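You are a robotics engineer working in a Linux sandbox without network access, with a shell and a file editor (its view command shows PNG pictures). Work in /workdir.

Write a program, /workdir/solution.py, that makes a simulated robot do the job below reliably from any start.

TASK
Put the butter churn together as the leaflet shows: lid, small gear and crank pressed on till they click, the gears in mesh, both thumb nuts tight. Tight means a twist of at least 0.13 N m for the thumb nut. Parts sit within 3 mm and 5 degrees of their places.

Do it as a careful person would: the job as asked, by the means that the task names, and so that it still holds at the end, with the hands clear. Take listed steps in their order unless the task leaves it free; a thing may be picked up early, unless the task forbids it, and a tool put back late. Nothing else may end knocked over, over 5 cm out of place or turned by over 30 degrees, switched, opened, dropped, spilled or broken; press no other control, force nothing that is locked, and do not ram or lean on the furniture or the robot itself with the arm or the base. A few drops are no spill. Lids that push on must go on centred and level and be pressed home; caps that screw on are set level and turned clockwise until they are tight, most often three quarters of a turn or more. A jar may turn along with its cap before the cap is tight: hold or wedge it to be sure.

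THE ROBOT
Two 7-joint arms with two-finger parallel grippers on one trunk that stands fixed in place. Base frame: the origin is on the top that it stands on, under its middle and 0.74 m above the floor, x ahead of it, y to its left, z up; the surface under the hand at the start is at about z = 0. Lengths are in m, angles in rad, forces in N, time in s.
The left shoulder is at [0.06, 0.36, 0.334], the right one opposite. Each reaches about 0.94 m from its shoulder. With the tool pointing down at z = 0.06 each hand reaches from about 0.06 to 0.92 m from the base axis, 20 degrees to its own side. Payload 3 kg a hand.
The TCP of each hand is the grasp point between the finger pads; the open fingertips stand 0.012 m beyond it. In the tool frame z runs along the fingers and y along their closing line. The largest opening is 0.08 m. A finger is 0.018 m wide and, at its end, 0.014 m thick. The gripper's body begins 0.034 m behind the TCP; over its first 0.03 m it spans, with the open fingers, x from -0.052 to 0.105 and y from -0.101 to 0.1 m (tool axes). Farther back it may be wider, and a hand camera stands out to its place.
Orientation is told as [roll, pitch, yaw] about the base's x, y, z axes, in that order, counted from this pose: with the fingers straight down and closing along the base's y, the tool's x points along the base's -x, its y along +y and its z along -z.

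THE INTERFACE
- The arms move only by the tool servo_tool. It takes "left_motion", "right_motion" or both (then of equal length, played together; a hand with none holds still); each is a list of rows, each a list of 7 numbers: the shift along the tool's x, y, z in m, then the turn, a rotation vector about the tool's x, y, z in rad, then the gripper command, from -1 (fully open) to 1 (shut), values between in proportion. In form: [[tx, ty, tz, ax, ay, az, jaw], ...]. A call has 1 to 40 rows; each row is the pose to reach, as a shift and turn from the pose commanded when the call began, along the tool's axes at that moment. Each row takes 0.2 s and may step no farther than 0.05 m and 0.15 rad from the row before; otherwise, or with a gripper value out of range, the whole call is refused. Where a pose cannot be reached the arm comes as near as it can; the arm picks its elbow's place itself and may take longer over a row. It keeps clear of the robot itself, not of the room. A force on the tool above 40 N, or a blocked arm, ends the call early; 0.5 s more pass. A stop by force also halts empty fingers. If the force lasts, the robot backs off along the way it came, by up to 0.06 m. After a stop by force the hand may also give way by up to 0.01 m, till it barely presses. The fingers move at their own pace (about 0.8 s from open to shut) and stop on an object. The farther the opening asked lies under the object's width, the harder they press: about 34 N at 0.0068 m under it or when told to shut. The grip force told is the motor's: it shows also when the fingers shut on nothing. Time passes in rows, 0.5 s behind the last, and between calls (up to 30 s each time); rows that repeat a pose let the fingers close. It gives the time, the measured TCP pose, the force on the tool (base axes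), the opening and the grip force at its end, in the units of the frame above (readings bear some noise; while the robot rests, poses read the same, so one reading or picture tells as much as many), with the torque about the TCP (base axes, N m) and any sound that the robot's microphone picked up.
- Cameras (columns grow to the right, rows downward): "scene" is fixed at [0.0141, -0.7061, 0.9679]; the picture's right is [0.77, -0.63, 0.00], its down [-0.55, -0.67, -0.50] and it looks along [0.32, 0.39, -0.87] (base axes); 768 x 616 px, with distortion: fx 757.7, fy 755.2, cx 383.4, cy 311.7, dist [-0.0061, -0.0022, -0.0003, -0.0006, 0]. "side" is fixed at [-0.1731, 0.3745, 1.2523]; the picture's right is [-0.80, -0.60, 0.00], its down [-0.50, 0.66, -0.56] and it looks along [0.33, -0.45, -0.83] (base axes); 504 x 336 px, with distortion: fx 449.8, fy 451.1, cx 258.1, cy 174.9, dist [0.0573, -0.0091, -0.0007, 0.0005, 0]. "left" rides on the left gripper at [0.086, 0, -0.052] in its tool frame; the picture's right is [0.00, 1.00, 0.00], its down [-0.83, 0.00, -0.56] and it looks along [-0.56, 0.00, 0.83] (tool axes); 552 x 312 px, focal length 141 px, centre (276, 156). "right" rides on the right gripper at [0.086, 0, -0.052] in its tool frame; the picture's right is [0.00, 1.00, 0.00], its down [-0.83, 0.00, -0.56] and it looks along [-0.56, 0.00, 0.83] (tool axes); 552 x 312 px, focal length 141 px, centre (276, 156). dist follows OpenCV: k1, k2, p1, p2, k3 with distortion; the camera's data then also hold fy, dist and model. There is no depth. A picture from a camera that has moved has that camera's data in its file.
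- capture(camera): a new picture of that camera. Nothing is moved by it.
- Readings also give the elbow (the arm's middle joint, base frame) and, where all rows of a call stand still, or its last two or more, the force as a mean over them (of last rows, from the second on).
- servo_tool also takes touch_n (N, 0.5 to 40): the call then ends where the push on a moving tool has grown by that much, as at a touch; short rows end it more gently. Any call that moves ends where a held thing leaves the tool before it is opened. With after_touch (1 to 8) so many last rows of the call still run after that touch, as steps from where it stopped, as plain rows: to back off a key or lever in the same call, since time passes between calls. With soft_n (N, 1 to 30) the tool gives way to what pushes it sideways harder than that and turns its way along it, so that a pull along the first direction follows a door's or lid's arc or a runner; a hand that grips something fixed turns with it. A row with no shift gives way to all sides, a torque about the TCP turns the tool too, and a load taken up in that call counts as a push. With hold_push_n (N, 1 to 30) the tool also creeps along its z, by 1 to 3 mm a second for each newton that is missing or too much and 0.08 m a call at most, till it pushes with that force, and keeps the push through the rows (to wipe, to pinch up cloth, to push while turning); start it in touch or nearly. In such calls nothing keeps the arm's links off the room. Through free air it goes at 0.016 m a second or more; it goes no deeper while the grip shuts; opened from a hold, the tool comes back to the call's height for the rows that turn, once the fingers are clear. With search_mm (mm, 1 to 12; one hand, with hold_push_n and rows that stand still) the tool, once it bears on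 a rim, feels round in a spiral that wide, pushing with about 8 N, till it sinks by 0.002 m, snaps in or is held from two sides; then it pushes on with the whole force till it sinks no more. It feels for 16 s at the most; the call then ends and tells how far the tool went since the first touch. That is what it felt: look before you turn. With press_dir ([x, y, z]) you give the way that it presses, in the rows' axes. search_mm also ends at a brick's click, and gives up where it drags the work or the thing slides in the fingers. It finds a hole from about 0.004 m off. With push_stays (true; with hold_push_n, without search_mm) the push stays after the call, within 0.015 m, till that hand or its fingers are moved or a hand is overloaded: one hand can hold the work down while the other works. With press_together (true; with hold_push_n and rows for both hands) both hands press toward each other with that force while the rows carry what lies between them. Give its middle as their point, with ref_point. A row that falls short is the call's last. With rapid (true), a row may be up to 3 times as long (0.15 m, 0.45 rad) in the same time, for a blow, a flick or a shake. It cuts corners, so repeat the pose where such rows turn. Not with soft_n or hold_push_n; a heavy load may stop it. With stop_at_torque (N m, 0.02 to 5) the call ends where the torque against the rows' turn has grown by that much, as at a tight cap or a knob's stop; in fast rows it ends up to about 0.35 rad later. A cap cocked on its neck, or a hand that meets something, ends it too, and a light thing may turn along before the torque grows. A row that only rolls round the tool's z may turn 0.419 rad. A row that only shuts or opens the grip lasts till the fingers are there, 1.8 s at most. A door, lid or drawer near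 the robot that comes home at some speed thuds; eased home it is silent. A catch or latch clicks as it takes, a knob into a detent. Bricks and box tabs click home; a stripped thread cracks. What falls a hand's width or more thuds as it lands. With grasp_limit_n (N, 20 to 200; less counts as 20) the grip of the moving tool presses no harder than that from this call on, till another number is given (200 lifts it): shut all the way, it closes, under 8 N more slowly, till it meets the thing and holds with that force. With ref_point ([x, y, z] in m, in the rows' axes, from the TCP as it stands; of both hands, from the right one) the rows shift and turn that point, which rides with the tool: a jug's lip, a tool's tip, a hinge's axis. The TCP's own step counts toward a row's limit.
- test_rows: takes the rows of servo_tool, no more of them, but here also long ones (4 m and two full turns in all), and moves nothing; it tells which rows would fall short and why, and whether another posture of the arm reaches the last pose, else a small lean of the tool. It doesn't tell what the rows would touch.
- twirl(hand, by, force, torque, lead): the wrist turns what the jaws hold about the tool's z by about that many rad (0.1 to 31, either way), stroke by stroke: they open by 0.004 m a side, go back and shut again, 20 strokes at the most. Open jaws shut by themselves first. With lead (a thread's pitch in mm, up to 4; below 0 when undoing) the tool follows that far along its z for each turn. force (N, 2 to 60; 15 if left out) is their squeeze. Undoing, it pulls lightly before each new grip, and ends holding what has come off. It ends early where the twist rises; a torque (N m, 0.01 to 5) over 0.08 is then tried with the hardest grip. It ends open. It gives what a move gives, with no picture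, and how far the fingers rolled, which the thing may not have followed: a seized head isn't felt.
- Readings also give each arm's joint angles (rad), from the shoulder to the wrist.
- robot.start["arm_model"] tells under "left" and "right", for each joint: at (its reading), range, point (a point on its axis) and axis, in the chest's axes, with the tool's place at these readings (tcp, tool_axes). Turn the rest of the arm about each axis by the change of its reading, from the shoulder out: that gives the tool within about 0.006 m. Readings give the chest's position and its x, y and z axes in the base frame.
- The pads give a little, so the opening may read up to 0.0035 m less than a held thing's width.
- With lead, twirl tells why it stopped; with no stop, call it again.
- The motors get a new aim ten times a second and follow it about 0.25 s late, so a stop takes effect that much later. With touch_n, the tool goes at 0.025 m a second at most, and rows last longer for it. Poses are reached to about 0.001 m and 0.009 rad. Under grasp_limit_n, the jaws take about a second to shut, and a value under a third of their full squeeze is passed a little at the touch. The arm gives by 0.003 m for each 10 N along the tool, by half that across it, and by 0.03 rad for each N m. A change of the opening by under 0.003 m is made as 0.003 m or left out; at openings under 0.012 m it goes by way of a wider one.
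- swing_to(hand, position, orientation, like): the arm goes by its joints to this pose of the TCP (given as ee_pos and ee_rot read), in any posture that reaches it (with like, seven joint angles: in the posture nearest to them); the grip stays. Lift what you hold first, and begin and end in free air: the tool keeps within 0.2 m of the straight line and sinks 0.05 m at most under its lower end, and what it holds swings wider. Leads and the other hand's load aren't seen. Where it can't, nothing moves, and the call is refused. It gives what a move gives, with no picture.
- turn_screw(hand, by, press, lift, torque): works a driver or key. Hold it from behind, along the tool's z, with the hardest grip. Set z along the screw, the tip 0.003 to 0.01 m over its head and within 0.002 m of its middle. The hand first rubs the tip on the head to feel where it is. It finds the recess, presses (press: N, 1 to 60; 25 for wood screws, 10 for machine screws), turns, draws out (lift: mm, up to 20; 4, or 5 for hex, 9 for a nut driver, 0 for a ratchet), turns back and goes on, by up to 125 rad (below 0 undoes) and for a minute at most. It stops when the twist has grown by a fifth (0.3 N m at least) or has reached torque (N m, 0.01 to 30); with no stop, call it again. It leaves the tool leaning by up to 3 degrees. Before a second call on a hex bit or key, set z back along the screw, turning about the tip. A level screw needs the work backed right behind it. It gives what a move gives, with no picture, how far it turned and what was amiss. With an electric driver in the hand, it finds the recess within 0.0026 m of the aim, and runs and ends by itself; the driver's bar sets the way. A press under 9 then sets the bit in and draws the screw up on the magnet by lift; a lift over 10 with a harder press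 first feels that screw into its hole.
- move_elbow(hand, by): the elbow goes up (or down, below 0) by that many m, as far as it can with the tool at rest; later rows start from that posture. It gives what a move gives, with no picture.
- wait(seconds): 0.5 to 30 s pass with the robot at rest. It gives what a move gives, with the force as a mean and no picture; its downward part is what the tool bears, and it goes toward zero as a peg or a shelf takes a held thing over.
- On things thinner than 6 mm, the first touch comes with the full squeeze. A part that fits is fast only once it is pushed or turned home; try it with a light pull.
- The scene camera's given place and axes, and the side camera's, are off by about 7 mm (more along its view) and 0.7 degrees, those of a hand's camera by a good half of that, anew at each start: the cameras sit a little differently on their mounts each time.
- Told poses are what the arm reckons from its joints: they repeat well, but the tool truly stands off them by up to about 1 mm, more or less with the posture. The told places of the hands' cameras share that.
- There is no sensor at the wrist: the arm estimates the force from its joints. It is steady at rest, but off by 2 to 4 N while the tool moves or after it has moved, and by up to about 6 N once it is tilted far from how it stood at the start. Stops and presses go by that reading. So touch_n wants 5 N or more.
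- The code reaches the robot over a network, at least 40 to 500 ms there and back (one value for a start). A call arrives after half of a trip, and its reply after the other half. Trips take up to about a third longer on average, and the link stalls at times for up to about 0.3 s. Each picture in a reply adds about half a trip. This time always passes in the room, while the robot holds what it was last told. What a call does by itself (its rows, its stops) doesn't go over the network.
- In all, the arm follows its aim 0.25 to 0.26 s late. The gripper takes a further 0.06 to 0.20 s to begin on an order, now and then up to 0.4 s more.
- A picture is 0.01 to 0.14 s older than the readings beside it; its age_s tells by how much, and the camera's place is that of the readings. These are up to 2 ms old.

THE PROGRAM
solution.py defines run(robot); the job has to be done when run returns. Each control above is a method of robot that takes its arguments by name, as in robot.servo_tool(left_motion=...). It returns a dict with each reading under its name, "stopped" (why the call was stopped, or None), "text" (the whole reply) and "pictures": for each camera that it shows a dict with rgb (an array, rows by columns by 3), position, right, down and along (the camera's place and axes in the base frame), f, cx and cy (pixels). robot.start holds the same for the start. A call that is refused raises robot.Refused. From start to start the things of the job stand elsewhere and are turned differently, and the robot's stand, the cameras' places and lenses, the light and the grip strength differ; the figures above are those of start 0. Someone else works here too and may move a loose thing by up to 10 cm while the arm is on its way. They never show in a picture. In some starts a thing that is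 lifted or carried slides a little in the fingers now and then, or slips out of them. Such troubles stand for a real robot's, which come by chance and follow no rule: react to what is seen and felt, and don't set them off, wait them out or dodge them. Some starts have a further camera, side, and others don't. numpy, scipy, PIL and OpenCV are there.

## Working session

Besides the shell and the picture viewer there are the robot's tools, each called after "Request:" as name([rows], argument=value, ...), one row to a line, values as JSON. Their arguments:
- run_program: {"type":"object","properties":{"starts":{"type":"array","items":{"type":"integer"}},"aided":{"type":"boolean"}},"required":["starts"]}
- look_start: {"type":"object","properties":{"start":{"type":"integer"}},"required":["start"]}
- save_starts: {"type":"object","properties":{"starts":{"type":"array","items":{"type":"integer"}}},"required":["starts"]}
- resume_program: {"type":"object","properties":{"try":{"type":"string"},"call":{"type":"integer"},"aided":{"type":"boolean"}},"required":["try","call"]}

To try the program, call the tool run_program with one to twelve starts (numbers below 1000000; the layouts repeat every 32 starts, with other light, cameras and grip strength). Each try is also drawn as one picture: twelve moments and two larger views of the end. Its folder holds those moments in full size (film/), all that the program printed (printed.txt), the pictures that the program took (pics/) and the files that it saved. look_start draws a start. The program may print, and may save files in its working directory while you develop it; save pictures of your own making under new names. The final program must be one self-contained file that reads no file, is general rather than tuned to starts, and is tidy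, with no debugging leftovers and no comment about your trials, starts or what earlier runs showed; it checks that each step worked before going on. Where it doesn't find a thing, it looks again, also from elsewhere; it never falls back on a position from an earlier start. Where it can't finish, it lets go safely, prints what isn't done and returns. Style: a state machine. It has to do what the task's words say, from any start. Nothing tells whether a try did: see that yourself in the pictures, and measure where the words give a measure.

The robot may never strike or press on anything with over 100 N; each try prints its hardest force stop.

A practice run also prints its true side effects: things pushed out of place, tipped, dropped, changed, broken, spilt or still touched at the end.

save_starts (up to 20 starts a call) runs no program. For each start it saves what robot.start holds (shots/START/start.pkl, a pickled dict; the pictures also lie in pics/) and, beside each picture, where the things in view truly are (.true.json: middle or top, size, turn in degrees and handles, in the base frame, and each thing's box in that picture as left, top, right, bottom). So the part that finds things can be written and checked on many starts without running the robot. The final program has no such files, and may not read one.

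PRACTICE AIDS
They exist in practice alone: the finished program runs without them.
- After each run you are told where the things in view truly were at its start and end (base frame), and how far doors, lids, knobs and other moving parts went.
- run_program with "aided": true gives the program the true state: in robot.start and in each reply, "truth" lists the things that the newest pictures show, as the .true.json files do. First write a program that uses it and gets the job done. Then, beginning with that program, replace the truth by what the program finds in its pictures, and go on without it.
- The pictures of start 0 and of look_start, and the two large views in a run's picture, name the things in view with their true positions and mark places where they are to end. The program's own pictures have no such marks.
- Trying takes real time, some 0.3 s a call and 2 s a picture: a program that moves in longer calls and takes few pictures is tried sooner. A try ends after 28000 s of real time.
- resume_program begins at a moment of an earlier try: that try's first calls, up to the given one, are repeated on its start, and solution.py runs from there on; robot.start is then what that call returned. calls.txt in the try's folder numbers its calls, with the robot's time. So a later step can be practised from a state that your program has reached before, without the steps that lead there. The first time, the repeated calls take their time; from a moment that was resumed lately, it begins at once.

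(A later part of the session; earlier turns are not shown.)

```bash
cd /workdir; cat src/a_head.py src/b_shapes.py
```

```text
"""Puts the butter churn together with two arms, from what their cameras show.

Lengths are in metres, angles in radians, poses are 4 x 4 matrices in the base frame.
The tables of shapes are written in millimetres.
"""
from contextlib import contextmanager, suppress
from copy import copy
from dataclasses import dataclass, replace
from enum import Enum, auto
from functools import cache, cached_property
from itertools import product
from operator import itemgetter

import cv2
import numpy as np
from scipy.spatial.distance import cdist
from scipy.spatial.transform import Rotation

MM = 1e-3
DEG = np.pi / 180
first = itemgetter(0)


class Trouble(Exception):
    """A step did not work out; the state machine decides what to do about it."""


class Blocked(Trouble):
    """There is no clear way to where an arm was to go; it has not set out."""


# ---------------------------------------------------------------- poses

def shift(x=0.0, y=0.0, z=0.0):
    pose = np.eye(4)
    pose[:3, 3] = x, y, z
    return pose


def turn(x=0.0, y=0.0, z=0.0):
    pose = np.eye(4)
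    pose[:3, :3] = cv2.Rodrigues(np.array([x, y, z], float))[0]
    return pose


def inverse(pose):
    return np.linalg.inv(pose)


def apply(pose, points):
    return np.asarray(points) @ pose[:3, :3].T + pose[:3, 3]


def rotvec(pose):
    return Rotation.from_matrix(pose[..., :3, :3]).as_rotvec()


def heading(pose):
    return np.arctan2(pose[1, 0], pose[0, 0])


def tilt(pose):
    return np.arccos(np.clip(pose[2, 2], -1, 1))


def about(point, move):
    """A move that is given about a point, as a move in the base frame."""
    return shift(*point) @ move @ shift(*np.negative(point))


def wrap(angle):
    return (angle + np.pi) % (2 * np.pi) - np.pi


def length(vectors):
    return np.sqrt(np.einsum("...i,...i", vectors, vectors))


def unit(vectors):
    return vectors / np.maximum(length(vectors), 1e-12)[..., None]


def grid(*axes):
    return np.stack(np.meshgrid(*axes, indexing="ij"), -1).reshape(-1, len(axes))


def beads(start, end, radius, count):
    """A row of spheres (x, y, z, radius)."""
    return np.c_[np.linspace(start, end, count), np.full(count, radius)]


DOWN = turn(y=np.pi)
ROUND = np.arange(0, 360, 15) * DEG
OUTWARDS = np.c_[np.cos(ROUND), np.sin(ROUND), 0 * ROUND]


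def pointing(x, y, z, yaw, lean=0.0):
    """The tool's pose, fingers down; a lean above zero raises the hand's camera."""
    return shift(x, y, z) @ turn(z=yaw) @ turn(y=lean) @ DOWN


# ---------------------------------------------------------------- shapes

def _outside(*excess):
    """Signed distance from how far a point exceeds each of a solid's bounds."""
    excess = np.stack(excess)
    return np.sqrt((np.maximum(excess, 0) ** 2).sum(0)) + np.minimum(excess.max(0), 0)


def _slab(origin, rays, low, high):
    """Where rays enter and leave the space between two bounds."""
    rays = np.where(np.abs(rays) < 1e-9, 1e-9, rays)
    to_low, to_high = (low - origin) / rays, (high - origin) / rays
    return np.minimum(to_low, to_high), np.maximum(to_low, to_high)


def _line(start, end, step):
    """Points along an edge, each with the edge's direction."""
    start, end = np.asarray(start), np.asarray(end)
    count = int(length(end - start) / step) + 1
    shares = (np.arange(count)[:, None] + 0.5) / count
    return np.c_[start + shares * (end - start), np.tile(unit(end - start), (count, 1))]


class Round:
    """An upright cylinder. Its edges that show are named by b(ottom), s(ides) and t(op)."""

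    def __init__(self, radius, bottom, top, colour=None, edges="bst", x=0.0, y=0.0):
        self.radius, self.colour, self.edges = radius * MM, colour, edges
        self.low, self.high = np.array([(x - radius, y - radius, bottom), (x + radius, y + radius, top)]) * MM

    @property
    def middle(self):
        return (self.low + self.high)[:2] / 2

    def corners(self):
        return np.vstack([(*self.middle, z) + self.radius * OUTWARDS for z in (self.low[2], self.high[2])])

    def distance(self, p):
        return _outside(length(p[..., :2] - self.middle) - self.radius,
                        np.maximum(self.low[2] - p[..., 2], p[..., 2] - self.high[2]))

    def hit(self, origin, rays):
        start = origin[:2] - self.middle
        speed = (rays[:, :2] ** 2).sum(1) + 1e-12
        nearest = -(rays[:, :2] @ start) / speed
        half = nearest ** 2 - (start @ start - self.radius ** 2) / speed
        enter, leave = _slab(origin[2], rays[:, 2], self.low[2], self.high[2])
        enter = np.maximum(enter, nearest - np.sqrt(np.abs(half)))
        leave = np.minimum(leave, nearest + np.sqrt(np.abs(half)))
        return np.where((half > 0) & (enter < leave) & (enter > 0), enter, np.inf)

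    def outline(self, eye, step):
        angles = np.linspace(0, 2 * np.pi, int(2 * np.pi * self.radius / step) + 4, endpoint=False)
        cos, sin = np.cos(angles), np.sin(angles)
        ring = self.middle + self.radius * np.c_[cos, sin]
        rows = [np.c_[ring, 0 * cos + z, -sin, cos, 0 * cos]
                for z, name in ((self.low[2], "b"), (self.high[2], "t")) if name in self.edges]
        x, y = eye[:2] - self.middle
        if "s" in self.edges and np.hypot(x, y) > self.radius:
            for angle in np.arctan2(y, x) + np.array([-1, 1]) * np.arccos(self.radius / np.hypot(x, y)):
                foot = self.middle + self.radius * np.array([np.cos(angle), np.sin(angle)])
                rows.append(_line([*foot, self.low[2]], [*foot, self.high[2]], step))
        return rows


class Block:
    """A box along its part's axes. Its edges that show are named as a cylinder's."""

    def __init__(self, xs, ys, zs, colour=None, edges="bst"):
        self.low, self.high = np.array([xs, ys, zs]).T * MM
        self.colour, self.edges = colour, edges

    def corners(self):
        return grid(*np.c_[self.low, self.high])

    def distance(self, p):
        return _outside(*np.moveaxis(np.maximum(self.low - p, p - self.high), -1, 0))

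    def hit(self, origin, rays):
        enter, leave = _slab(origin, rays, self.low, self.high)
        enter = enter.max(1)
        return np.where((enter < leave.min(1)) & (enter > 0), enter, np.inf)

    def outline(self, eye, step):
        (x0, y0, z0), (x1, y1, z1) = self.low, self.high
        corners = [(x0, y0), (x1, y0), (x1, y1), (x0, y1)]
        return [_line(start, end, step) for a, b in zip(corners, corners[1:] + corners[:1])
                for name, start, end in (("b", (*a, z0), (*b, z0)), ("s", (*a, z0), (*a, z1)),
                                         ("t", (*a, z1), (*b, z1))) if name in self.edges]


class Balls:
    """A set of spheres (x, y, z, radius)."""

    colour = None

    def __init__(self, spheres):
        self.centres, self.radii = spheres[:, :3], spheres[:, 3]
        self.low = (self.centres - self.radii[:, None]).min(0)
        self.high = (self.centres + self.radii[:, None]).max(0)

    def distance(self, p):
        return (cdist(p, self.centres) - self.radii).min(1)

    def hit(self, origin, rays):
        offsets = self.centres - origin
        nearest = rays @ offsets.T
        half = nearest ** 2 - (offsets ** 2).sum(1) + self.radii ** 2
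        enter = nearest - np.sqrt(np.abs(half))
        return np.where((half > 0) & (enter > 0), enter, np.inf).min(1)


class Shape:
    """Solids that move together."""

    def __init__(self, *solids):
        self.solids = solids
        self.bounds = Block(*np.c_[np.min([s.low for s in solids], 0), np.max([s.high for s in solids], 0)] / MM)

    def distance(self, pose, points, limit=np.inf):
        """How far the points are from it; beyond the limit, a lower bound will do."""
        local = apply(inverse(pose), points)
        distances = self.bounds.distance(local)
        near = distances < limit
        if near.any():
            distances[near] = np.min([solid.distance(local[near]) for solid in self.solids], 0)
        return distances

    def hit(self, pose, origin, rays, through=()):
        """How far rays of unit length go before they meet it; they go through solids of the given colours."""
        origin, rays = apply(inverse(pose), origin), rays @ pose[:3, :3]
        enter, leave = _slab(origin, rays, self.bounds.low, self.bounds.high)
        near = enter.max(1) <= leave.min(1)
        depths = np.full(len(rays), np.inf)
        for solid in self.solids:
            if solid.colour not in through:
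                depths[near] = np.minimum(depths[near], solid.hit(origin, rays[near]))
        return depths

    def spheres(self):
        """Spheres that cover it roughly."""
        size = self.bounds.high - self.bounds.low
        counts = np.ceil(size / max(0.02, size.max() / 5))
        centres = self.bounds.low + (grid(*map(np.arange, counts)) + 0.5) * size / counts
        radius = 0.6 * (size / counts).max()
        centres = centres[self.distance(np.eye(4), centres) < radius]
        return np.c_[centres, np.full(len(centres), radius)]


# ---------------------------------------------------------------- the parts and their places

SPARE = 12.5 * MM


@dataclass
class Grip:
    """Where the middle of the pads goes, and the closing line; without one, any way round the part's axis.

    Not with every grip can the part be put on, or be taken when it has fallen over. A rough grip is a mere pinch
    from any side, of a part that is no wider than that.
    """
    point: tuple
    width: float
    across: tuple = None
    fits: bool = True
    fallen: bool = True
    rough: bool = False

    @property
    def opening(self):
        """How wide the fingers open for it."""
        return self.width * MM + SPARE

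    def line(self, pose):
        """The closing line on a part in that pose, or None if any will do."""
        if self.rough:
            return None
        if self.across:
            return pose[:3, :3] @ self.across
        return np.cross(pose[:3, 2], (0, 0, 1)) if abs(pose[2, 2]) < 0.9 else None


class Kind(Shape):
    """A part: its solids, its grips and how it may rest.

    Each tilt at rest is given in degrees, between the least and the most tilt from which it surely settles so.
    The symmetry is how often it looks the same in a full turn about its axis; zero stands for a round part.
    """

    def __init__(self, name, solids, grips=(), tilts=((0, 0, 20),), symmetry=0, twist=0):
        super().__init__(*solids)
        self.name, self.grips, self.symmetry = name, grips, symmetry
        self.corners = np.vstack([solid.corners() for solid in solids])
        self.middle = (self.bounds.low + self.bounds.high) / 2
        self.size = length(self.bounds.high - self.bounds.low)
        self.basins = np.abs(tilts) * DEG
        rests = [turn(x=rest * DEG) @ turn(z=twist * DEG) for _, rest, _ in tilts]
        self.rests = [self.lowering(rest) @ rest for rest in rests]

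    def lowering(self, pose):
        """The shift that brings it from that pose down to the table."""
        return shift(z=-apply(pose, self.corners)[:, 2].min())

    def settle(self, pose):
        """The pose in which it comes to rest when let go in that one, and whether that outcome is sure."""
        excess, rest = min((max(least - tilt(pose), tilt(pose) - most), rest) for least, rest, most in self.basins)
        tipping = turn(*unit(np.cross((0, 0, 1), pose[:3, 2])) * (rest - tilt(pose)))
        pose = about(apply(pose, self.middle), tipping) @ pose
        return self.lowering(pose) @ pose, excess < 0.5 * DEG

    @cached_property
    def samples(self):
        """Points spread through its solids, by colour; the larger a solid looks, the more it has. A lid hides glass."""
        spread = (np.arange(1, 200)[:, None] * (0.8192, 0.671, 0.5497) + 0.5) % 1
        found = {}
        for solid in self.solids:
            size = np.sort(solid.high - solid.low)
            points = solid.low + spread * (solid.high - solid.low)
            count = int(min(np.sqrt(size[1] * size[2]), 0.15) / MM / 2)
            points = points[solid.distance(points) < -min(size[0] / 5, 2 * MM)][:count]
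            if solid.colour:
                found[solid.colour] = np.vstack([found.get(solid.colour, points[:0]), points])
        return {colour: points for colour, points in found.items() if colour != "glass" or "pale" not in found}


def _at_posts(radius, bottom, top, colour=None, edges="t"):
    return [Round(radius, bottom, top, colour, edges, x) for x in (-42, 42)]


AXIS = (0, 0, 1)
LEAFLET_HEIGHT = 0.265
LEAFLET = Kind(
    "leaflet", [Block((-210, 210), (-3, 3), (0, 328), "pale"), Block((-210, 210), (0, 70), (60, 290))],
    tilts=[(-36, -36, -36)], symmetry=1)
JAR = Kind("jar", [Round(58, 0, 125, "glass"), Round(54, 8, 125, "glass", "t")])
PADDLE = Kind(
    "paddle",
    [Block((-51.5, 51.5), (-3, 3), (0, 62), "wood"), Block((-3, 3), (-51.5, 51.5), (0, 62), "wood"),
     Round(4, 62, 147.5, "steel", "st")],
    [Grip((0, 0, 133), 8)],
    [(0, 0, 23), (80, 90, 95), (105, 112, 120)], symmetry=4, twist=45)
LID = Kind(
    "lid",
    [Round(60.8, 8, 12.5, "pale", "t"), Round(54, 0, 8, edges=""), Round(11.2, 12.5, 20, "brass", "b"),
     Round(11.9, 20, 24.9, "brass", "st"), Round(4.4, 20, 25, edges="t"), Round(7.9, 13, 24.6, "brass", y=36),
     Round(3, 25, 43, "steel", "st", y=36), *_at_posts(2.9, 13, 67.5, "steel", "st")],
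    [Grip((0, 0, 21.7), 23)], symmetry=1)
SMALL_GEAR = Kind(
    "small gear",
    [Round(13, 0, 8, "brass", "b"), Round(7.7, 8, 16.2, "brass", "st"), Round(4, 0, 16.1, edges="bt")],
    [Grip((0, 0, 16), 15, fallen=False), Grip((0, 0, 4), 25.5, fits=False), Grip((0, 0, 8), 16, AXIS, fits=False)],
    [(0, 0, 50), (78, 90, 94), (116, 124, 140), (160, 180, 180)])
LARGE_GEAR = Kind(
    "large gear",
    [Round(24.5, 0, 8, "red"), Round(9, 8, 20, "red", "s"), Round(9, 20, 45.6, "steel"),
     Round(7.1, 45.6, 47.4, edges="t"), Round(4.9, 47.4, 56.3, "steel", "st")],
    [Grip((0, 0, 39), 17.5)],
    [(0, 0, 45), (95, 112.5, 125)])
SLEEVE = Kind(
    "sleeve",
    [Round(7.7, 0, 31.9, "black"), Round(3.7, 0, 31.9, edges="bt")],
    [Grip((0, 0, 29), 15), Grip((0, 0, 16), 31.5, AXIS, fits=False)],
    [(0, 0, 15), (60, 90, 120)])
BRIDGE = Kind(
    "bridge",
    [Block((-54, 54), (-11, 11), (0, 9), "green"), Block((-16, 16), (11, 52), (0, 9), "green"),
     Round(12.3, 0, 9, edges="bt", y=36), Round(9.4, 0, 9, edges="bt", y=36),
     *_at_posts(6.1, 0, 9.1, edges="bt"), *_at_posts(3.1, 0, 9.1, edges="bt")],
    [Grip((0, 20.5, 8.7), 62.5, (0, 1, 0), fallen=False), Grip((0, 26, 8.7), 31.5, (1, 0, 0))],
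    [(0, 0, 50), (87, 90, 93), (130, 180, 180)], symmetry=1)
del BRIDGE.rests[1:]  # It is sought lying flat, and only its rings tell which side is up.
BRIDGE_RINGS = MM * np.array([(x, y, 0) + radius * OUTWARDS
                              for x, y, radius in ((-42, 0, 5.8), (42, 0, 5.8), (0, 36, 11.8))])
NUT = Kind(
    "thumb nut",
    [Round(12.1, 3.7, 13, "brass"), Round(7, 0, 3.7, "brass", "bs"), Round(3, 0, 13, edges="bt")],
    [Grip((0, 0, 10.2), 24), Grip((0, 0, 6.5), 12.5, AXIS, fits=False)],
    [(0, 0, 50), (75, 90, 111), (135, 180, 180)])
CRANK = Kind(
    "crank",
    [Round(11.2, 20, 34, "wood", "s", 57.5), Round(6.5, 4, 39, "wood", "", 57.5), Round(9.9, 0, 15.7, "steel"),
     Block((0, 64), (-7, 7), (0, 4), "steel")],
    [Grip((0, 0, 10.7), 20, (0, 1, 0)), Grip((57.5, 0, 28), 21, (1, 0, 0), fits=False)],
    [(66, 81, 96), (-66, -81, -96), (0, 0, 30)], symmetry=1)


@dataclass
class Step:
    """A step of the leaflet.

    The seat is the place of the part's foot in the churn's frame, and the entry its height where the part first meets
    the churn. A part that stops short of its seat by more than the slack is caught on something.
    """
    kind: Kind
    seat: tuple
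    entry: float
    slack: float = 3.5
    clicks: bool = False
    thread: float = 0.0

    def pose(self):
        return shift(*np.array(self.seat) * MM)


STEPS = [Step(PADDLE, (0, 0, 8), 125),
         Step(LID, (0, 0, 117), 156, slack=6, clicks=True),
         Step(SMALL_GEAR, (0, 0, 143), 156, clicks=True),
         Step(LARGE_GEAR, (0, 36, 142), 161),
         Step(SLEEVE, (42, 0, 130), 185),
         Step(SLEEVE, (-42, 0, 130), 185),
         Step(BRIDGE, (0, 0, 162), 199),
         Step(NUT, (42, 0, 171), 185, slack=9.5, thread=6),
         Step(NUT, (-42, 0, 171), 185, slack=9.5, thread=6),
         Step(CRANK, (0, 36, 190), 199, clicks=True)]


def moved(solid, offset):
    twin = copy(solid)
    twin.low, twin.high = solid.low + offset, solid.high + offset
    return twin


@cache
def churn_after(count):
    """The jar with that many parts on. Of the paddle, which may stand turned any way, it has the shaft alone."""
    solids = [moved(solid, step.pose()[:3, 3]) for step in STEPS[:count]
              for solid in (step.kind.solids[-1:] if step.kind is PADDLE else step.kind.solids)]
    return Kind("churn", [*solids[1:], *JAR.solids, *solids[:1]], symmetry=int(count > 1))


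def kinds_after(count):
    """The things on the table once that many parts are on, the easiest to tell first."""
    order = [LEAFLET, PADDLE, LID, churn_after(count), LARGE_GEAR, BRIDGE, CRANK, SLEEVE, NUT, SMALL_GEAR]
    return sorted([LEAFLET, churn_after(count)] + [step.kind for step in STEPS[count:]], key=order.index)


@dataclass(eq=False)
class Thing:
    """A shape at a place, the room that the arms leave round it, and how often the eyes have revised how it rests."""
    kind: Shape
    pose: np.ndarray
    margin: float = 0.006
    revisions: int = 0

    @property
    def upright(self):
        return self.pose[2, 2] > 0.99

    @property
    def centre(self):
        return apply(self.pose, self.kind.middle)

    def turned(self, angle, pivot=None):
        """Its pose after a turn on the table, about its centre or another point."""
        return about(self.centre if pivot is None else pivot, turn(z=angle)) @ self.pose

    def way_from(self, pose):
        """How far it has come from that pose, with any turn that shows."""
        axes = [0, 2] if self.kind.symmetry == 1 else [2]
        return length(self.centre - apply(pose, self.kind.middle)) + 0.03 * length((self.pose - pose)[:3, axes].T).max()

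    def rim(self):
        """The points of its footprint that lie farthest out, all the way round."""
        footprint = apply(self.pose, self.kind.corners) * (1, 1, 0)
        return footprint[(footprint @ OUTWARDS.T).argmax(0)]
```

```bash
cd /workdir; cat src/h_find.py
```

```text
# ---------------------------------------------------------------- finding things

def cells_of(table, pitch):
    """Points all over the table, as rows and columns."""
    xs, ys = (np.arange(-half, half, pitch) for half in table.kind.bounds.high[:2])
    return apply(table.pose, grid(xs, ys, [0.0])).reshape(len(xs), len(ys), 3)


def find_table(views, arms):
    """The smallest rectangle round the arms' feet and the largest patch of the table's colour; its x runs across it."""
    cells = cells_of(Thing(Shape(Block((-1300, 1300), (-1300, 1300), (0, 0))), np.eye(4)), 0.01)
    votes = 0
    for view in views:
        pixels = view.project(cells)
        steep = length(cells - view.pose[:3, 3]) < 4 * view.pose[2, 3]
        votes += steep * view.sample(view.free, pixels) * (view.sample(view.colour("table"), pixels) - 0.3)
    patches = cv2.morphologyEx(np.uint8(votes > 0.2), cv2.MORPH_OPEN, np.ones((5, 5)))
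    _, labels, stats, _ = cv2.connectedComponentsWithStats(patches)
    if len(stats) < 2:
        raise Trouble("the table was not found")
    feet = [arm.chain.foot[:2, 3] + 0.07 * OUTWARDS[:, :2] for arm in arms]
    largest = cells[labels == 1 + stats[1:, cv2.CC_STAT_AREA].argmax(), :2]
    middle, sides, angle = cv2.minAreaRect(np.float32(np.vstack([largest, *feet])))
    yaw = wrap(2 * (angle + 90 * (sides[0] > sides[1])) * DEG) / 2
    depth, width = np.sort(sides) / 2 / MM
    return Thing(Shape(Block((-depth, depth), (-width, width), (-30, 0))), shift(*middle) @ turn(z=yaw))


def flat_moves(steps, yaws=(0.0,), pivot=(0.0, 0.0)):
    """Moves on the table: each of the steps along x with each along y, and each turn about the pivot."""
    return np.array([about(pivot, shift(x, y) @ turn(z=yaw)) for x, y, yaw in product(steps, steps, yaws)])


class Search:
    """Looks for one kind of thing by its colours, in those parts of the views that nothing else accounts for.

    The table's wooden border and what lies behind it can mislead, so that strip is searched only if asked for.
    """

    def __init__(self, kind, views, table, others, border=False):
        self.kind, self.views, self.table, self.others = kind, views, table, others
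        self.masks = [self.mask(view, border) for view in views]

    def mask(self, view, border):
        def top(inset, height):
            x, y = self.table.kind.bounds.high[:2] / MM - inset
            slab = Thing(Shape(Block((-x, x), (-y, y), (-1, height))), self.table.pose)
            return cv2.resize(view.covered([slab]), tuple(view.size))

        area = 1 if self.kind is LEAFLET else top(30, 0)
        if border:
            area = np.maximum(area, top(-5, 25) * (1 - view.colour("wood")))
        return area * cv2.resize(view.free * (1 - view.covered(self.others)), tuple(view.size))

    def votes(self, points, colour):
        """For each point, the evidence of all views, and how well they see it."""
        votes = weights = 0
        for view, mask in zip(self.views, self.masks):
            pixels = view.project(points)
            weight = view.sample(mask, pixels) * np.minimum(0.4 / length(points - view.pose[:3, 3]), 1) ** 3
            votes, weights = votes + weight * view.evidence(colour, pixels), weights + weight
        return np.array([votes / (weights + 0.15), weights])

    def likeness(self, pose, moves):
        """How well the colours bear out the pose after each move (at best one), and how well it is seen there."""
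        def votes(points, colour):
            return self.votes(points @ moves[:, :3, :3].transpose(0, 2, 1) + moves[:, None, :3, 3], colour)

        inside = [votes(apply(pose, points), colour) for colour, points in self.kind.samples.items()]
        inside = np.concatenate(inside, 2).mean(2)
        rim = Thing(self.kind, pose).rim()
        rim += OUTWARDS * (8 * MM + np.ptp(rim, axis=0).max() / 15)
        rim[:, 2] = apply(pose, self.kind.solids[0].corners())[:, 2].min()
        return 0.7 * inside[0] + 0.3 * votes(rim, "table")[0].mean(1), inside[1]

    def likeness_at(self, pose):
        return self.likeness(pose, np.eye(4)[None])[0][0]

    def candidates(self, rest, near=None):
        """Likely poses, each with its likeness. The search begins at patches of the first solid's colour."""
        solid = self.kind.solids[0]
        anchor, size = (solid.low + solid.high) / 2, np.median(solid.high - solid.low)
        raised = (0, 0, apply(rest, anchor)[2])
        pitch = np.clip(size / 10, 3 * MM, 15 * MM)
        cells = cells_of(self.table, pitch)
        allowed = length(cells - near) < 0.2 if near is not None else np.ones(cells.shape[:2], bool)
        for other in self.others:
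            allowed[allowed] = np.any(cells[allowed] @ OUTWARDS.T > (other.rim() * OUTWARDS).sum(1) + 0.016, 1)
        votes = self.votes(cells + raised, solid.colour)[0]
        narrow, wide = (cv2.GaussianBlur(votes, (0, 0), share * size / pitch) for share in (0.25, 1))
        patches = narrow - 0.3 * wide
        symmetry = self.kind.symmetry if abs(rest[2, 2]) > 0.99 else 1
        yaws = ROUND[:len(ROUND) // symmetry] if symmetry else [0.0]
        if self.kind is LEAFLET:
            rest, yaws = turn(z=heading(self.table.pose) - np.pi / 2) @ rest, [0.0]
        steps = np.array([0, -1, 1])
        rounds = (2, yaws), (2, [0]), (2, [0]), (1, [0]), (0.5, yaws), (1, 5 * DEG * steps), (0.5, 2 * DEG * steps)
        found = []
        while len(found) < 5 and patches[allowed].max(initial=-1) > 0:
            seed = cells[allowed][patches[allowed].argmax()]
            allowed &= length(cells - seed) > size
            pose = shift(*(seed - apply(rest, anchor))[:2]) @ rest
            for scale, turns in rounds:
                moves = flat_moves(steps * scale * pitch, turns, apply(pose, anchor)[:2])
                scores = self.likeness(pose, moves)[0]
                pose = moves[scores.argmax()] @ pose
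            found.append((scores.max(), Thing(self.kind, pose)))
        return found

    def best(self, near=None):
        """Poses of the likeliest such thing: one for each way that it may rest there."""
        found = [self.candidates(rest, near) for rest in self.kind.rests]
        top, likeliest = max((pair for pairs in found for pair in pairs), key=first, default=(0, None))
        found = [[(score, thing.pose) for score, thing in pairs
                  if score > max(top - 0.25, 0.3) and length(thing.centre - likeliest.centre) < self.kind.size / 2]
                 for pairs in found]
        return [max(pairs, key=first)[1] for pairs in found if pairs]


class Eyes:
    """Takes the pictures and keeps the room's picture of things up to date."""

    SEEN = 0.62
    CLEARLY = 1.05
    ALIKE = 0.25
    LEAST_MERIT = 0.25
    UPRIGHT = 0.12
    AS_IT_STOOD = 0.12

    def __init__(self, robot, room):
        self.robot, self.room = robot, room
        arms = {arm.name: arm for arm in room.arms}
        self.first = [View(picture, room, arms.get(name)) for name, picture in robot.start["pictures"].items()]
        self.views = []

    def look(self, arm):
        return View(self.robot.capture(camera=arm.name)["pictures"][arm.name], self.room, arm)

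    def tour(self, arm, enough):
        """Takes the arm's camera from one best next place to another, while there is enough left to see."""
        room = self.room
        cells = cells_of(room.table, 0.025).reshape(1, -1, 3)
        foot = arm.chain.foot[:3, 3]
        wanted = (length(cells[0] - foot) < 0.85) & (cells[0, :, 1] * np.sign(foot[1]) > -0.1)

        def worth(view, points, free):
            nearness = np.clip(0.2 / length(points - view.pose[:3, 3]) ** 2 - 0.3, 0, 1)
            return view.sample(free, view.project(points)) * nearness

        postures = arm.chain.all_round((0.34, 0.48, 0.62), [0.32], ROUND[::4])
        postures = postures[(arm.chain.tool(postures)[:, 0, 3] > 0.15) & (room.clearance(arm, postures, 0.08) > 0.02)]
        if not len(postures):
            return
        model = next(view for view in self.first if view.arm is arm)
        hand = Thing(Shape(Balls(hand_spheres(0.08))), model.tool)
        prospects = np.array([apply(model.tool @ inverse(pose), cells[0]) for pose in arm.chain.tool(postures)])
        gains = 1 - np.exp(-worth(model, prospects, 1 - model.covered([hand])))
        while True:
            seen = sum(worth(view, cells, view.free * (1 - view.covered(room.things)))[0] for view in self.views)
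            news = gains @ (wanted * np.exp(-seen)) * 0.025 ** 2
            if news.max() < enough:
                return
            best = np.argmax(news / (4 + np.abs(postures - arm.posture).max(1)))
            gains[length(postures - postures[best]) < 0.8] = 0
            room.travel(arm, postures[best])
            self.views.append(self.look(arm))
            room.table = find_table(self.first + self.views, room.arms)

    def sights(self, thing, views, pivot=None, most=400):
        """The thing's edges in the views; they move about the pivot or, without one, with each view's hand."""
        others = [other for other in self.room.things if other is not thing]
        sights = []
        for view in views:
            lines = outline(view, thing, others + view.load)
            lines = lines[::len(lines) * len(views) // most + 1]
            weight = min(0.3 / length(thing.pose[:3, 3] - view.pose[:3, 3]), 1) ** 2
            sights.append(Edges(view, lines, view.tool if pivot is None else pivot, weight))
        return sights

    def sharpen(self, thing, views, reach, swing=8 * DEG):
        """Slides and turns a thing on the table till its edges fit, and tells how well they do.

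        The edges of glass are faint, so they count for more, provided that much of them shows.
        """
        turns = thing.kind.symmetry or not thing.upright
        sights = self.sights(thing, views, shift(*thing.centre))
        move, score = align(sights, [reach, reach, 0, 0, 0, swing if turns else 0])
        thing.pose = about(thing.centre, move) @ thing.pose
        shown = max(len(edges.points) for edges in sights) * len(views) / 200
        return score * (1.4 * min(shown, 1) if "glass" in thing.kind.samples else 1)

    def calibrate(self, arm, spans, things=()):
        """Finds how the hand's camera sits, from the fingers and from things whose places are known."""
        views = [view for view in self.first + self.views if view.arm is arm]
        sights = [Edges(view, finger_edges(view)[k % 3::3], view.tool, 2 / len(views)) for k, view in enumerate(views)]
        for thing in things:
            sights += self.sights(thing, views[1:], most=120)
        arm.mount = inverse(align(sights, spans)[0]) @ arm.mount

    def find(self, kinds):
        """Fills the room with those kinds of things that the survey's views show; returns the kinds that they don't."""
        room, missing = self.room, list(kinds)
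        known, room.things = room.things, []
        for thing in known:
            if thing.kind in missing and self.still_there(thing):
                room.things.append(thing)
                missing.remove(thing.kind)
        brass = []
        for thing in filter(None, map(self.discover, list(missing))):
            room.things.append(thing)
            missing.remove(thing.kind)
            brass += [thing] * (thing.kind in (NUT, SMALL_GEAR))
        self.sort_out(brass)
        return missing

    def still_there(self, thing):
        score = self.sharpen(thing, self.views, 6 * MM)
        return score + self.search(thing, self.views).likeness_at(thing.pose) / 2 > self.CLEARLY

    def discover(self, kind):
        """A further thing of that kind that both colours and edges bear out, or None."""
        phantoms = []
        for border in (False, False, True, True):
            search = Search(kind, self.views, self.room.table, self.room.things + phantoms, border)
            poses = search.best()
            if poses:
                thing = Thing(kind, poses[0])
                _, score = self.polish(thing, self.views, poses, self.UPRIGHT)
                if score > self.SEEN and search.likeness_at(thing.pose) > self.ALIKE:
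                    return thing
                phantoms.append(Thing(kind, poses[0]))
        return None

    def sort_out(self, brass):
        """The small gear and the thumb nuts have one colour; the gear is the one whose edges say so most."""
        gear = next((thing for thing in brass if thing.kind is SMALL_GEAR), None)
        if gear and len(brass) > 1:
            for thing in brass:
                thing.pose = shift(*thing.centre[:2])
            likeliest = max(brass, key=lambda thing: self.gear_like(thing, self.views))
            gear.kind, likeliest.kind = likeliest.kind, SMALL_GEAR

    def doubt(self, thing, view):
        """If a small gear that could not be taken looks like a nut from close by, the likeliest nut is the gear."""
        nuts = [other for other in self.room.things if other.kind is NUT]
        if nuts and thing.kind is SMALL_GEAR and thing.upright and self.gear_like(thing, [view]) < 0:
            max(nuts, key=lambda nut: self.gear_like(nut, self.views)).kind, thing.kind = SMALL_GEAR, NUT

    def other_side_up(self, bridge, view):
        """Whether a flat bridge shows another side than was thought, which is put right. Its top has broad rings."""
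        rings = apply(bridge.pose, BRIDGE_RINGS) * (1, 1, 0) + (0, 0, 9 * MM)
        top_shows = view.sample(view.colour("brass"), view.project(rings)).mean(1).max() > 0.88
        DEBUG("rings", view.sample(view.colour("brass"), view.project(rings)).mean(1))
        wrong = abs(bridge.pose[2, 2]) > 0.99 and top_shows != bridge.upright
        if wrong:
            bridge.pose = about(bridge.centre, turn(*np.pi * bridge.pose[:3, 1])) @ bridge.pose
        return wrong

    def variants(self, thing, views, pose):
        """Poses to fit from. Colours tell little about how a lid is turned, or which way a small part lies."""
        thing.pose = pose
        if thing.kind.size > 0.05 or abs(pose[2, 2]) > 0.99:
            self.sharpen(thing, views, max(8 * MM, thing.kind.size / 10))
            if not (thing.upright and "pale" in thing.kind.samples):
                return [thing.pose]
        return [thing.turned(angle) for angle in ROUND]

    def merit(self, thing, views, score):
        """What speaks for a fitted pose. The sharpness of its edges is not enough to tell how a part rests."""
        if len(thing.kind.rests) == 1:
            return score
        others = [other for other in self.room.things if other is not thing]
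        return 0.2 * score + sum(edge_support(view, thing, others) + area_support(view, thing) for view in views)

    def likeliest(self, thing, views, poses, reach, upright=0.0):
        """Fits a thing from each pose and keeps the best, with a bonus if upright. Tells its merit and sharpness."""
        fits = []
        for thing.pose in poses:
            score = self.sharpen(thing, views, reach)
            fits.append((self.merit(thing, views, score) + upright * thing.upright, thing.pose))
        DEBUG("polish", thing.kind.name, str([(round(tilt(f[1]) / DEG), round(float(f[0]), 2)) for f in sorted(fits, key=first)[::-1][:4]]))
        merit, thing.pose = max(fits, key=first)
        return merit, self.sharpen(thing, views, 4 * MM)

    def polish(self, thing, views, starts, upright=0.0):
        poses = [pose for start in starts for pose in self.variants(thing, views, start)]
        return self.likeliest(thing, views, poses, 4 * MM, upright)

    def gear_like(self, thing, views):
        """By how much an upright brass part's edges are more like the small gear's than a thumb nut's."""
        kind, pose, scores = thing.kind, thing.pose, []
        for thing.kind in (SMALL_GEAR, NUT):
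            scores.append(self.sharpen(thing, views, 4 * MM))
            thing.pose = pose
        thing.kind = kind
        return scores[0] - scores[1]

    def survey(self, kinds):
        """Looks the table over, more closely if something is missing, and returns the kinds that stay missing."""
        room = self.room
        room.floor, self.views = LEAFLET_HEIGHT, []
        for enough in (0.04, 0.025):
            for arm in room.arms[::-1]:
                self.tour(arm, enough)
                self.calibrate(arm, [0.011] * 3 + [0] * 3)
            missing = self.find(kinds)
            if not missing:
                break
        for _ in range(2):
            for arm in room.arms[::-1]:
                self.calibrate(arm, [0.002] * 3 + [0.012] * 3, room.things)
            for thing in room.things:
                self.sharpen(thing, self.views, 4 * MM, 3 * DEG)
        room.floor = 0.0
        return missing

    def search(self, thing, views, border=False):
        others = [other for other in self.room.things if other is not thing]
        return Search(thing.kind, views, self.room.table, others, border)

    def locate(self, thing, view):
        """Fits a thing as it stood or, if that fits better, as its colours show it now. Tells how far it has moved."""
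        before = thing.pose
        score = self.sharpen(thing, [view], 8 * MM)
        fits = [(self.merit(thing, [view], score) + self.AS_IT_STOOD * (1 + thing.revisions), score, thing.pose)]
        others = [pose for pose in self.search(thing, [view]).best(thing.centre) if thing.way_from(pose) > 6 * MM]
        if others:
            fits.append((*self.polish(thing, [view], others), thing.pose))
        merit, score, thing.pose = max(fits, key=first)
        DEBUG("locate", thing.kind.name, [(round(float(f[0]), 2), round(float(f[1]), 2)) for f in fits].__repr__(), thing.pose, round(np.arccos(thing.pose[2, 2].clip(-1, 1)) / DEG))
        if score < self.SEEN or merit < self.LEAST_MERIT:
            thing.pose = before
            raise Trouble(f"the {thing.kind.name} is not to be seen where it was")
        thing.revisions += thing.pose[:3, 2] @ before[:3, 2] < 0.7
        return thing.way_from(before)

    def review(self, arm, target):
        """Looks whether the target and the things round it are still in their places, and follows any that moved."""
        view = self.look(arm)
        if arm.load:
            self.measure_hold(arm, view)
        moves = [self.locate(target, view)] if target else []
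        for thing in self.room.things:
            if thing is not target and thing.kind is not LEAFLET:
                likeness, seen = self.search(thing, [view]).likeness(thing.pose, flat_moves((0, -4 * MM, 4 * MM)))
                if seen[0] > 0.6 and likeness.max() < -0.1:
                    DEBUG("gone", thing.kind.name, round(likeness.max(), 2))
                    moves.append(self.locate(thing, view))
        return max(moves, default=0) < 8 * MM

    def measure_hold(self, arm, view):
        """Finds how the part sits in the fingers. Its height and tilt stay as they were unless it has clearly slid."""
        thing, pivot = view.load[0], view.tool @ shift(z=PAD_MIDDLE)
        sights = [Edges(view, outline(view, thing), pivot)]
        roll = 5 * DEG * bool(thing.kind.symmetry or not thing.upright)
        (move, score), (slid, better) = (align(sights, [6 * MM, 1.5 * MM, rise, 0, tip, roll])
                                         for rise, tip in ((0, 0), (8 * MM, 15 * DEG)))
        DEBUG("hold", round(score, 2), round(better, 2), (move[:3, 3] / MM).round(1), (slid[:3, 3] / MM).round(1), (rotvec(slid) / DEG).round())
        if max(score, better) < self.SEEN:
            raise Trouble(f"the {thing.kind.name} does not show in the fingers as it should")
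        thing.pose = pivot @ (slid if better > score + 0.15 else move) @ inverse(pivot) @ thing.pose
        arm.hold = inverse(view.tool) @ thing.pose

    def height_of(self, part, view):
        """How high above its place on the churn a part shows, or None if it doesn't show there."""
        spans = [MM, MM, 0.02, 0, 0, 8 * DEG * bool(part.kind.symmetry)]
        move, score = align(self.sights(part, [view], part.pose), spans)
        DEBUG("height", round(score, 2), (move[:3, 3] / MM).round(1))
        return move[2, 3] if score > self.SEEN else None
```

```bash
cd /workdir; cat dev/plantest.py dev/pt.sh dev/flip.py dev/mk.sh dev/final.sh dev/logger.py dev/ed.py
```

```text
import os,sys,glob,time,pickle; sys.path.insert(0,'/workdir/dev')
for f in ['a_head','b_shapes','c_kin','d_arm','e_room','f_plan']: exec(compile(open(f'/workdir/src/{f}.py').read(),f,'exec'))
exec(open('/workdir/dev/aid.py').read())
from truth import truth,start
Room.route=lambda s,a,q: Route(s,a,q).postures()
class Fake:
    def __init__(s,k): s.start=start(k)
loose=lambda room,kind:[t for t in room.things if t.kind is kind]
def table_of(s):
    lf=[t for t in truth(s) if 'leaflet' in t['name']][0]
    return pickle.load(open('/workdir/dev/tables.pkl','rb'))[s]
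def go(room,arm,q,state):
    other=room.arms[1-room.arms.index(arm)]
    n=0
    if np.abs(other.posture-other.parked).max()>1e-6:
        try: n+=len(room.route(other,other.parked))
        except Trouble:
            print('nopark',other.name,why(room,other,other.posture,other.gap),other.posture.round(2),other.parked.round(2),arm.posture.round(2),arm.parked.round(2),room.clearance(other,np.array([other.posture,other.parked])))
            room.route(arm,arm.parked); arm.posture=arm.parked; room.route(other,other.parked); print('then ok')
        other.trail.append(other.posture); other.posture=other.parked
    try: r=room.route(arm,q)
    except Trouble:
        if os.environ.get('DUMP'): pickle.dump((room,arm,q),open(f'/tmp/nr/{s}_{time.time():.2f}.pkl','wb'))
        print('noroute',arm.name,why(room,arm,arm.posture,arm.gap),why(room,arm,q,arm.gap),arm.posture.round(2),q.round(2)); raise
    arm.trail+=[arm.posture]+r[:-1]; arm.posture=q; return len(r)
def why(room,arm,q,opening):
    c,r=arm.chain.spheres(q,hand_spheres(opening)); c=c[0]; other=room.arms[1-room.arms.index(arm)]; out=[]
    for k,(n,o) in enumerate(room.walls()): d=o-c@n-r; out.append((d.min(),f'wall{k}',d.argmin()))
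    d=c[:,2]-r; out.append((d.min(),'floor',d.argmin()))
    for th,name in [(t,t.kind.name) for t in room.things]+list(zip(room.fixtures,('mast','pedL','pedR')))+[(other.body(other.parked,0.08),'other')]:
        d=th.kind.distance(th.pose,c)-r-th.margin
        if th.pose is arm.chain.foot: d[:15]=9
        out.append((d.min(),name,d.argmin()))
    return [(round(a*1e3,1),b,int(c)) for a,b,c in sorted(out)[:3]]
def diagnose(room,kind):
  for th in loose(room,kind):
    th.margin=0.0005
    for arm in room.arms:
      for grip in kind.grips:
        R=[]
        for yaw in grasp_yaws(th,grip):
            for lean in np.arange(-30,61,15)*DEG:
                T=grasp_pose(th,grip,yaw,lean)[None]; q,ok=arm.chain.solve(T,arm.chain.guess(T,0))
                if ok[0]: w=why(room,arm,q,grip.width*MM+SPARE); R.append((min(w[0][0],1),round(yaw/DEG),round(lean/DEG),round(float(arm.chain.slack(q)[0]),2),w))
        R.sort(key=lambda r:-r[0]+abs(r[2])*1e-3); print(kind.name,th.pose[:3,3].round(3),arm.name,len(R))
        for r in R[:3]: print('   ',str(r[1:]).replace('np.float64',''))
def diagfit(room,P,step):
    th=Thing(step.kind,np.eye(4)); print('churn',room.churn.pose[:3,3].round(3))
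    for arm in room.arms:
      for grip in step.kind.grips:
        if not grip.fits: continue
        R=[]
        for yaw in grasp_yaws(th,grip)[::12 if grip.across is None else 1]:
          for seat,_ in P.seats(step):
            for sw in (0,0.5,-0.5):
              W=[]
              for rise in (0,(step.entry-step.seat[2])*MM+LOOK_RISE):
                T=(shift(z=rise)@seat@grasp_pose(th,grip,yaw,0))[None]; q,ok=arm.chain.solve(T,arm.chain.guess(T,sw))
                W.append((why(room,arm,q,grip.width*MM+SPARE)[0] if ok[0] else (-999,'ik',0),round(float(arm.chain.slack(q)[0]),2)))
              R.append((min(W[0][0][0],W[1][0][0]),round(heading(T[0]@DOWN)/DEG),sw,W))
        R.sort(key=lambda r:-r[0]); print('fit',arm.name)
        for r in R[:4]: print('   ',str(r[1:]).replace('np.float64',''))
def disturb(room,step,rng):
    global out
    if rng.random()>0.5 and step.kind is not CRANK: return
    th=loose(room,step.kind)[0]
    for _ in range(50):
        a=rng.uniform(0,7); rest=th.kind.rests[rng.integers(len(th.kind.rests))]
        pose=shift(*th.centre[:2]+rng.uniform(0,0.1)*np.array([np.cos(a),np.sin(a)]))@turn(z=rng.uniform(0,7))@shift(*-apply(rest,th.kind.middle)[:2])@rest
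        pts=apply(pose,th.kind.corners)
        if all(o.kind.distance(o.pose,pts).min()>0.02 for o in room.things+room.fixtures if o is not th) and (np.abs(apply(inverse(room.table.pose),pts))[:,:2]<room.table.kind.bounds.high[:2]-0.03).all():
            th.pose=pose; out+=f'*{tilt(pose)/DEG:.0f}'; return
for s in map(int,sys.argv[1:]):
    t0=time.time(); rb=Fake(s); arms=[Arm(rb,n) for n in ('left','right')]; room=Room(arms); P=Planner(room)
    (cx,cy,yaw,hx,hy)=table_of(s)
    room.table=Thing(Shape(Block((-hx/MM,hx/MM),(-hy/MM,hy/MM),(-30,0))),shift(cx,cy)@turn(z=yaw))
    room.floor=0
    room.things=[true_thing(t) for t in truth(s)]
    for a in arms[::-1]:
        T=a.pose.copy(); T[2,3]=max(T[2,3],0.36); a.parked=a.posture=a.chain.solve(T[None],a.posture)[0][0]
    jar=loose(room,JAR)[0]
    for a in arms[::-1]:
        room.park(a,jar.pose[:3,3])
        try: room.route(a,a.parked)
        except Trouble: print(s,'no parking',a.name,why(room,a,a.posture,0.08),a.parked)
        if os.environ.get('WHY'): print(a.name,'parks',a.parked.round(2))
        a.posture=a.parked
    room.churn=jar; jar.margin=0.002
    out=f'{s}: park {[a.chain.tool(a.parked)[0,:3,3].round(2).tolist() for a in arms]} '
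    try:
        for step in STEPS:
            if os.environ.get('RND'): disturb(room,step,np.random.default_rng([s,int(os.environ['RND']),[x is step for x in STEPS].index(True)]))
            if os.environ.get('FLIP') and step.kind is BRIDGE: b=loose(room,BRIDGE)[0]; b.pose=about(b.centre,turn(*np.pi*b.pose[:3,1]))@b.pose
            for k in range(int(os.environ.get("K",6))):
                pick=P.choose(step,loose(room,step.kind)); arm=pick.lane.arm; th=pick.thing; direct=pick.direct
                arm.gap=pick.grip.width*MM+SPARE
                try: n1=go(room,arm,pick.lane.posture,0)
                except Trouble: room.barred.append(pick.lane); out+='X '; continue
                if pick.slide is not None:
                    g=np.random.default_rng([s,k]); th.pose=pick.slide@th.turned(g.uniform(-1,1)*0.5,apply(th.pose,np.array(pick.grip.point)*MM)); out+=f'TUG{pick.grip.width}{arm.name[0]}{(pick.slide[:2,3]*1e3).round()}!{room.leeway*1e3:.0f} '; arm.posture=arm.chain.solve((pick.slide@pick.lane.top)[None],arm.posture)[0][0]; continue
                room.things.remove(th); arm.load=th; arm.hold=pick.hold; arm.grip=pick.grip
                if not direct:
                    g=np.random.default_rng([s,k]); arm.hold=shift(z=PAD_MIDDLE)@shift(*g.normal(size=3)*(1,0.2,0.7)*MM)@turn(*g.normal(size=3)*(0.5,2,1)*DEG)@shift(z=-PAD_MIDDLE)@arm.hold
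                lane=P.fitting(arm,step,pick.grip,arm.hold) if direct else P.way_on(step,arm); n2=go(room,arm,lane.posture,0); th.pose=lane.pose@arm.hold
                if direct:
                    if step.kind is LID: 
                        jar.pose=shift(*jar.pose[:3,3])@turn(z=heading(th.pose)); arm.pose=lane.pose; q=arm.posture; arm.posture=arm.chain.solve(lane.pose[None],q)[0][0]; lw=room.leeway; sl=P.way_out(arm); arm.posture=q; room.leeway=lw
                        if sl is not None: jar.pose=sl@jar.pose; out+=f'SLIDE{(sl[:2,3]*1e3).round()} '
                    jar.kind=churn_after([x is step for x in STEPS].index(True)+1)
                else: tl=tilt(th.pose); th.pose=th.kind.settle(th.pose)[0]; room.things.append(th)
                arm.load=None; ln=lambda T:f'{np.degrees(np.arctan2(T[2,0],-T[2,2])):.0f}'
                out+=f"{step.kind.name[:3]}{arm.name[0].upper()}"+('' if direct else f"~({ln(pick.lane.pose)},{ln(lane.pose)}:{tl/DEG:.0f})")+(f'[{lane.sweep:.1f}]' if lane.sweep else '')+(f'<{n1},{n2}>' if n1+n2>3 else '')+(f'!{room.leeway*1e3:.0f}' if room.leeway else '')+' '
                if direct: break
            else: out+='LOOP '; break
    except Trouble as e:
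        out+=f'FAIL {e} {[t.centre.round(3) for t in loose(room,step.kind)]}'
        if os.environ.get('TUG'):
            th=loose(room,step.kind)[0]; print('churn',room.churn.centre,'axis',th.pose[:3,2])
            for w in (20,35,50,65):
                for arm in arms:
                    g=replace(th.kind.grips[0],width=w,rough=True); pk=P.picks(arm,th,LEANS[::2],grips=[g]); print(w,arm.name,len(pk),[len(P.slides(p,OUTWARDS,np.arange(0.02,0.13,0.02))) for p in pk[:8]])
                    R=[]; th.margin=0.0005
                    for yaw in ROUND:
                        for lean in LEANS[::2]:
                            T=grasp_pose(th,g,yaw,lean)[None]; q,ok=arm.chain.solve(T,arm.chain.guess(T,0))
                            if ok[0]: y=why(room,arm,q,g.opening); R.append((y[0][0],round(yaw/DEG),round(lean/DEG),round(float(arm.chain.slack(q)[0]),2),y))
                    for r in sorted(R,key=first)[::-1][:2]: print('    ',str(r[1:]).replace('np.float64',''))
        if os.environ.get('WHY'): diagnose(room,step.kind) if os.environ['WHY']=='1' else diagfit(room,P,step)
    print(out,f'{time.time()-t0:.0f}s',flush=True)
export OMP_NUM_THREADS=1; cd /workdir
python dev/plantest.py $(seq 0 15) > /tmp/a.txt 2>&1 & python dev/plantest.py $(seq 16 31) > /tmp/b.txt 2>&1; wait; cat /tmp/a.txt /tmp/b.txt | sed 's/park.*\]\] //; s/np.float64//g'


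_Job = Job
class Job(_Job):
    phase = 0
    def survey(self):
        self.done = 0
        state = _Job.survey(self)
        self.done = 6
        if self.phase == 0:
            b = self.loose(BRIDGE)[0]
            b.pose = about(b.centre, turn(*np.pi * b.pose[:3, 1])) @ b.pose
            self.phase = 1
        return state
    def stage(self):
        state = _Job.stage(self)
        if state is State.PLAN:
            print("staged at tilt", round(tilt(self.part.pose) / DEG))
            if self.phase == 1 and self.part.upright:
                self.phase, self.dropped = 2, BRIDGE
        return state
    def aim(self):
        print("ready to fit; phase", self.phase)
        self.set_down(self.choice.lane.pose)
        self.rise()
        return State.END
cd /workdir; cat src/[a-i]_*.py dev/logger.py > solution.py; python -m pyflakes solution.py 2>/dev/null || python -c "import ast;ast.parse(open('solution.py').read())"
cd /workdir; cat src/[a-i]_*.py | grep -v DEBUG > ${1:-solution.py}; python -c "import ast;ast.parse(open('${1:-solution.py}').read())"


# ---- development only
import pickle as _pk, time as _tm, traceback as _tb
class _Log:
    def __init__(s, robot):
        s.r = robot; s.start = robot.start; s.Refused = robot.Refused; s.n = 0; s.t = 0; s.truth = robot.start.get("truth")
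        s.f = open("log.pkl", "wb"); s.put("start", {}, robot.start)
    def put(s, name, kw, r):
        r = dict(r); s.t = r.get("t", s.t); s.truth = r.get("truth") or s.truth
        r["pictures"] = {k: {**p, "rgb": cv2.imencode(".png", p["rgb"])[1]} for k, p in r.get("pictures", {}).items()}
        _pk.dump((s.n, name, kw, r), s.f); s.f.flush()
    def note(s, *what):
        _pk.dump((s.n, "note", {}, what), s.f); s.f.flush()
    def __getattr__(s, name):
        def call(**kw):
            r = getattr(s.r, name)(**kw); s.n += 1; s.put(name, kw, r); return r
        return call
def DEBUG(*what):
    LOG.note(round(LOG.t), *[w for w in what if not isinstance(w, View)])
Job.MOST_TROUBLES = 15
_run = run
def run(robot):
    global LOG
    LOG = _Log(robot); t0 = _tm.time(); c0 = _tm.process_time()
    try: _run(LOG)
    except Exception: print("CRASH", [(f.name, f.lineno) for f in _tb.extract_tb(__import__("sys").exc_info()[2])][-3:], _tb.format_exc().splitlines()[-1][:200])
    print(f"[calls {LOG.n} sim {LOG.t:.0f} real {_tm.time()-t0:.0f} cpu {_tm.process_time()-c0:.0f}]")
def sub(f,*pairs):
    f='/workdir/src/'+f.removesuffix('.py')+'.py' if '/' not in f else f
    s=open(f).read()
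    for a,b in zip(pairs[::2],pairs[1::2]):
        assert s.count(a)==1,(f,a,s.count(a))
        s=s.replace(a,b)
    open(f,'w').write(s)
def between(f,a,b,new):
    f='/workdir/src/'+f.removesuffix('.py')+'.py'; s=open(f).read(); i=s.index(a); j=s.index(b,i) if b else len(s); open(f,'w').write(s[:i]+new+s[j:])
```

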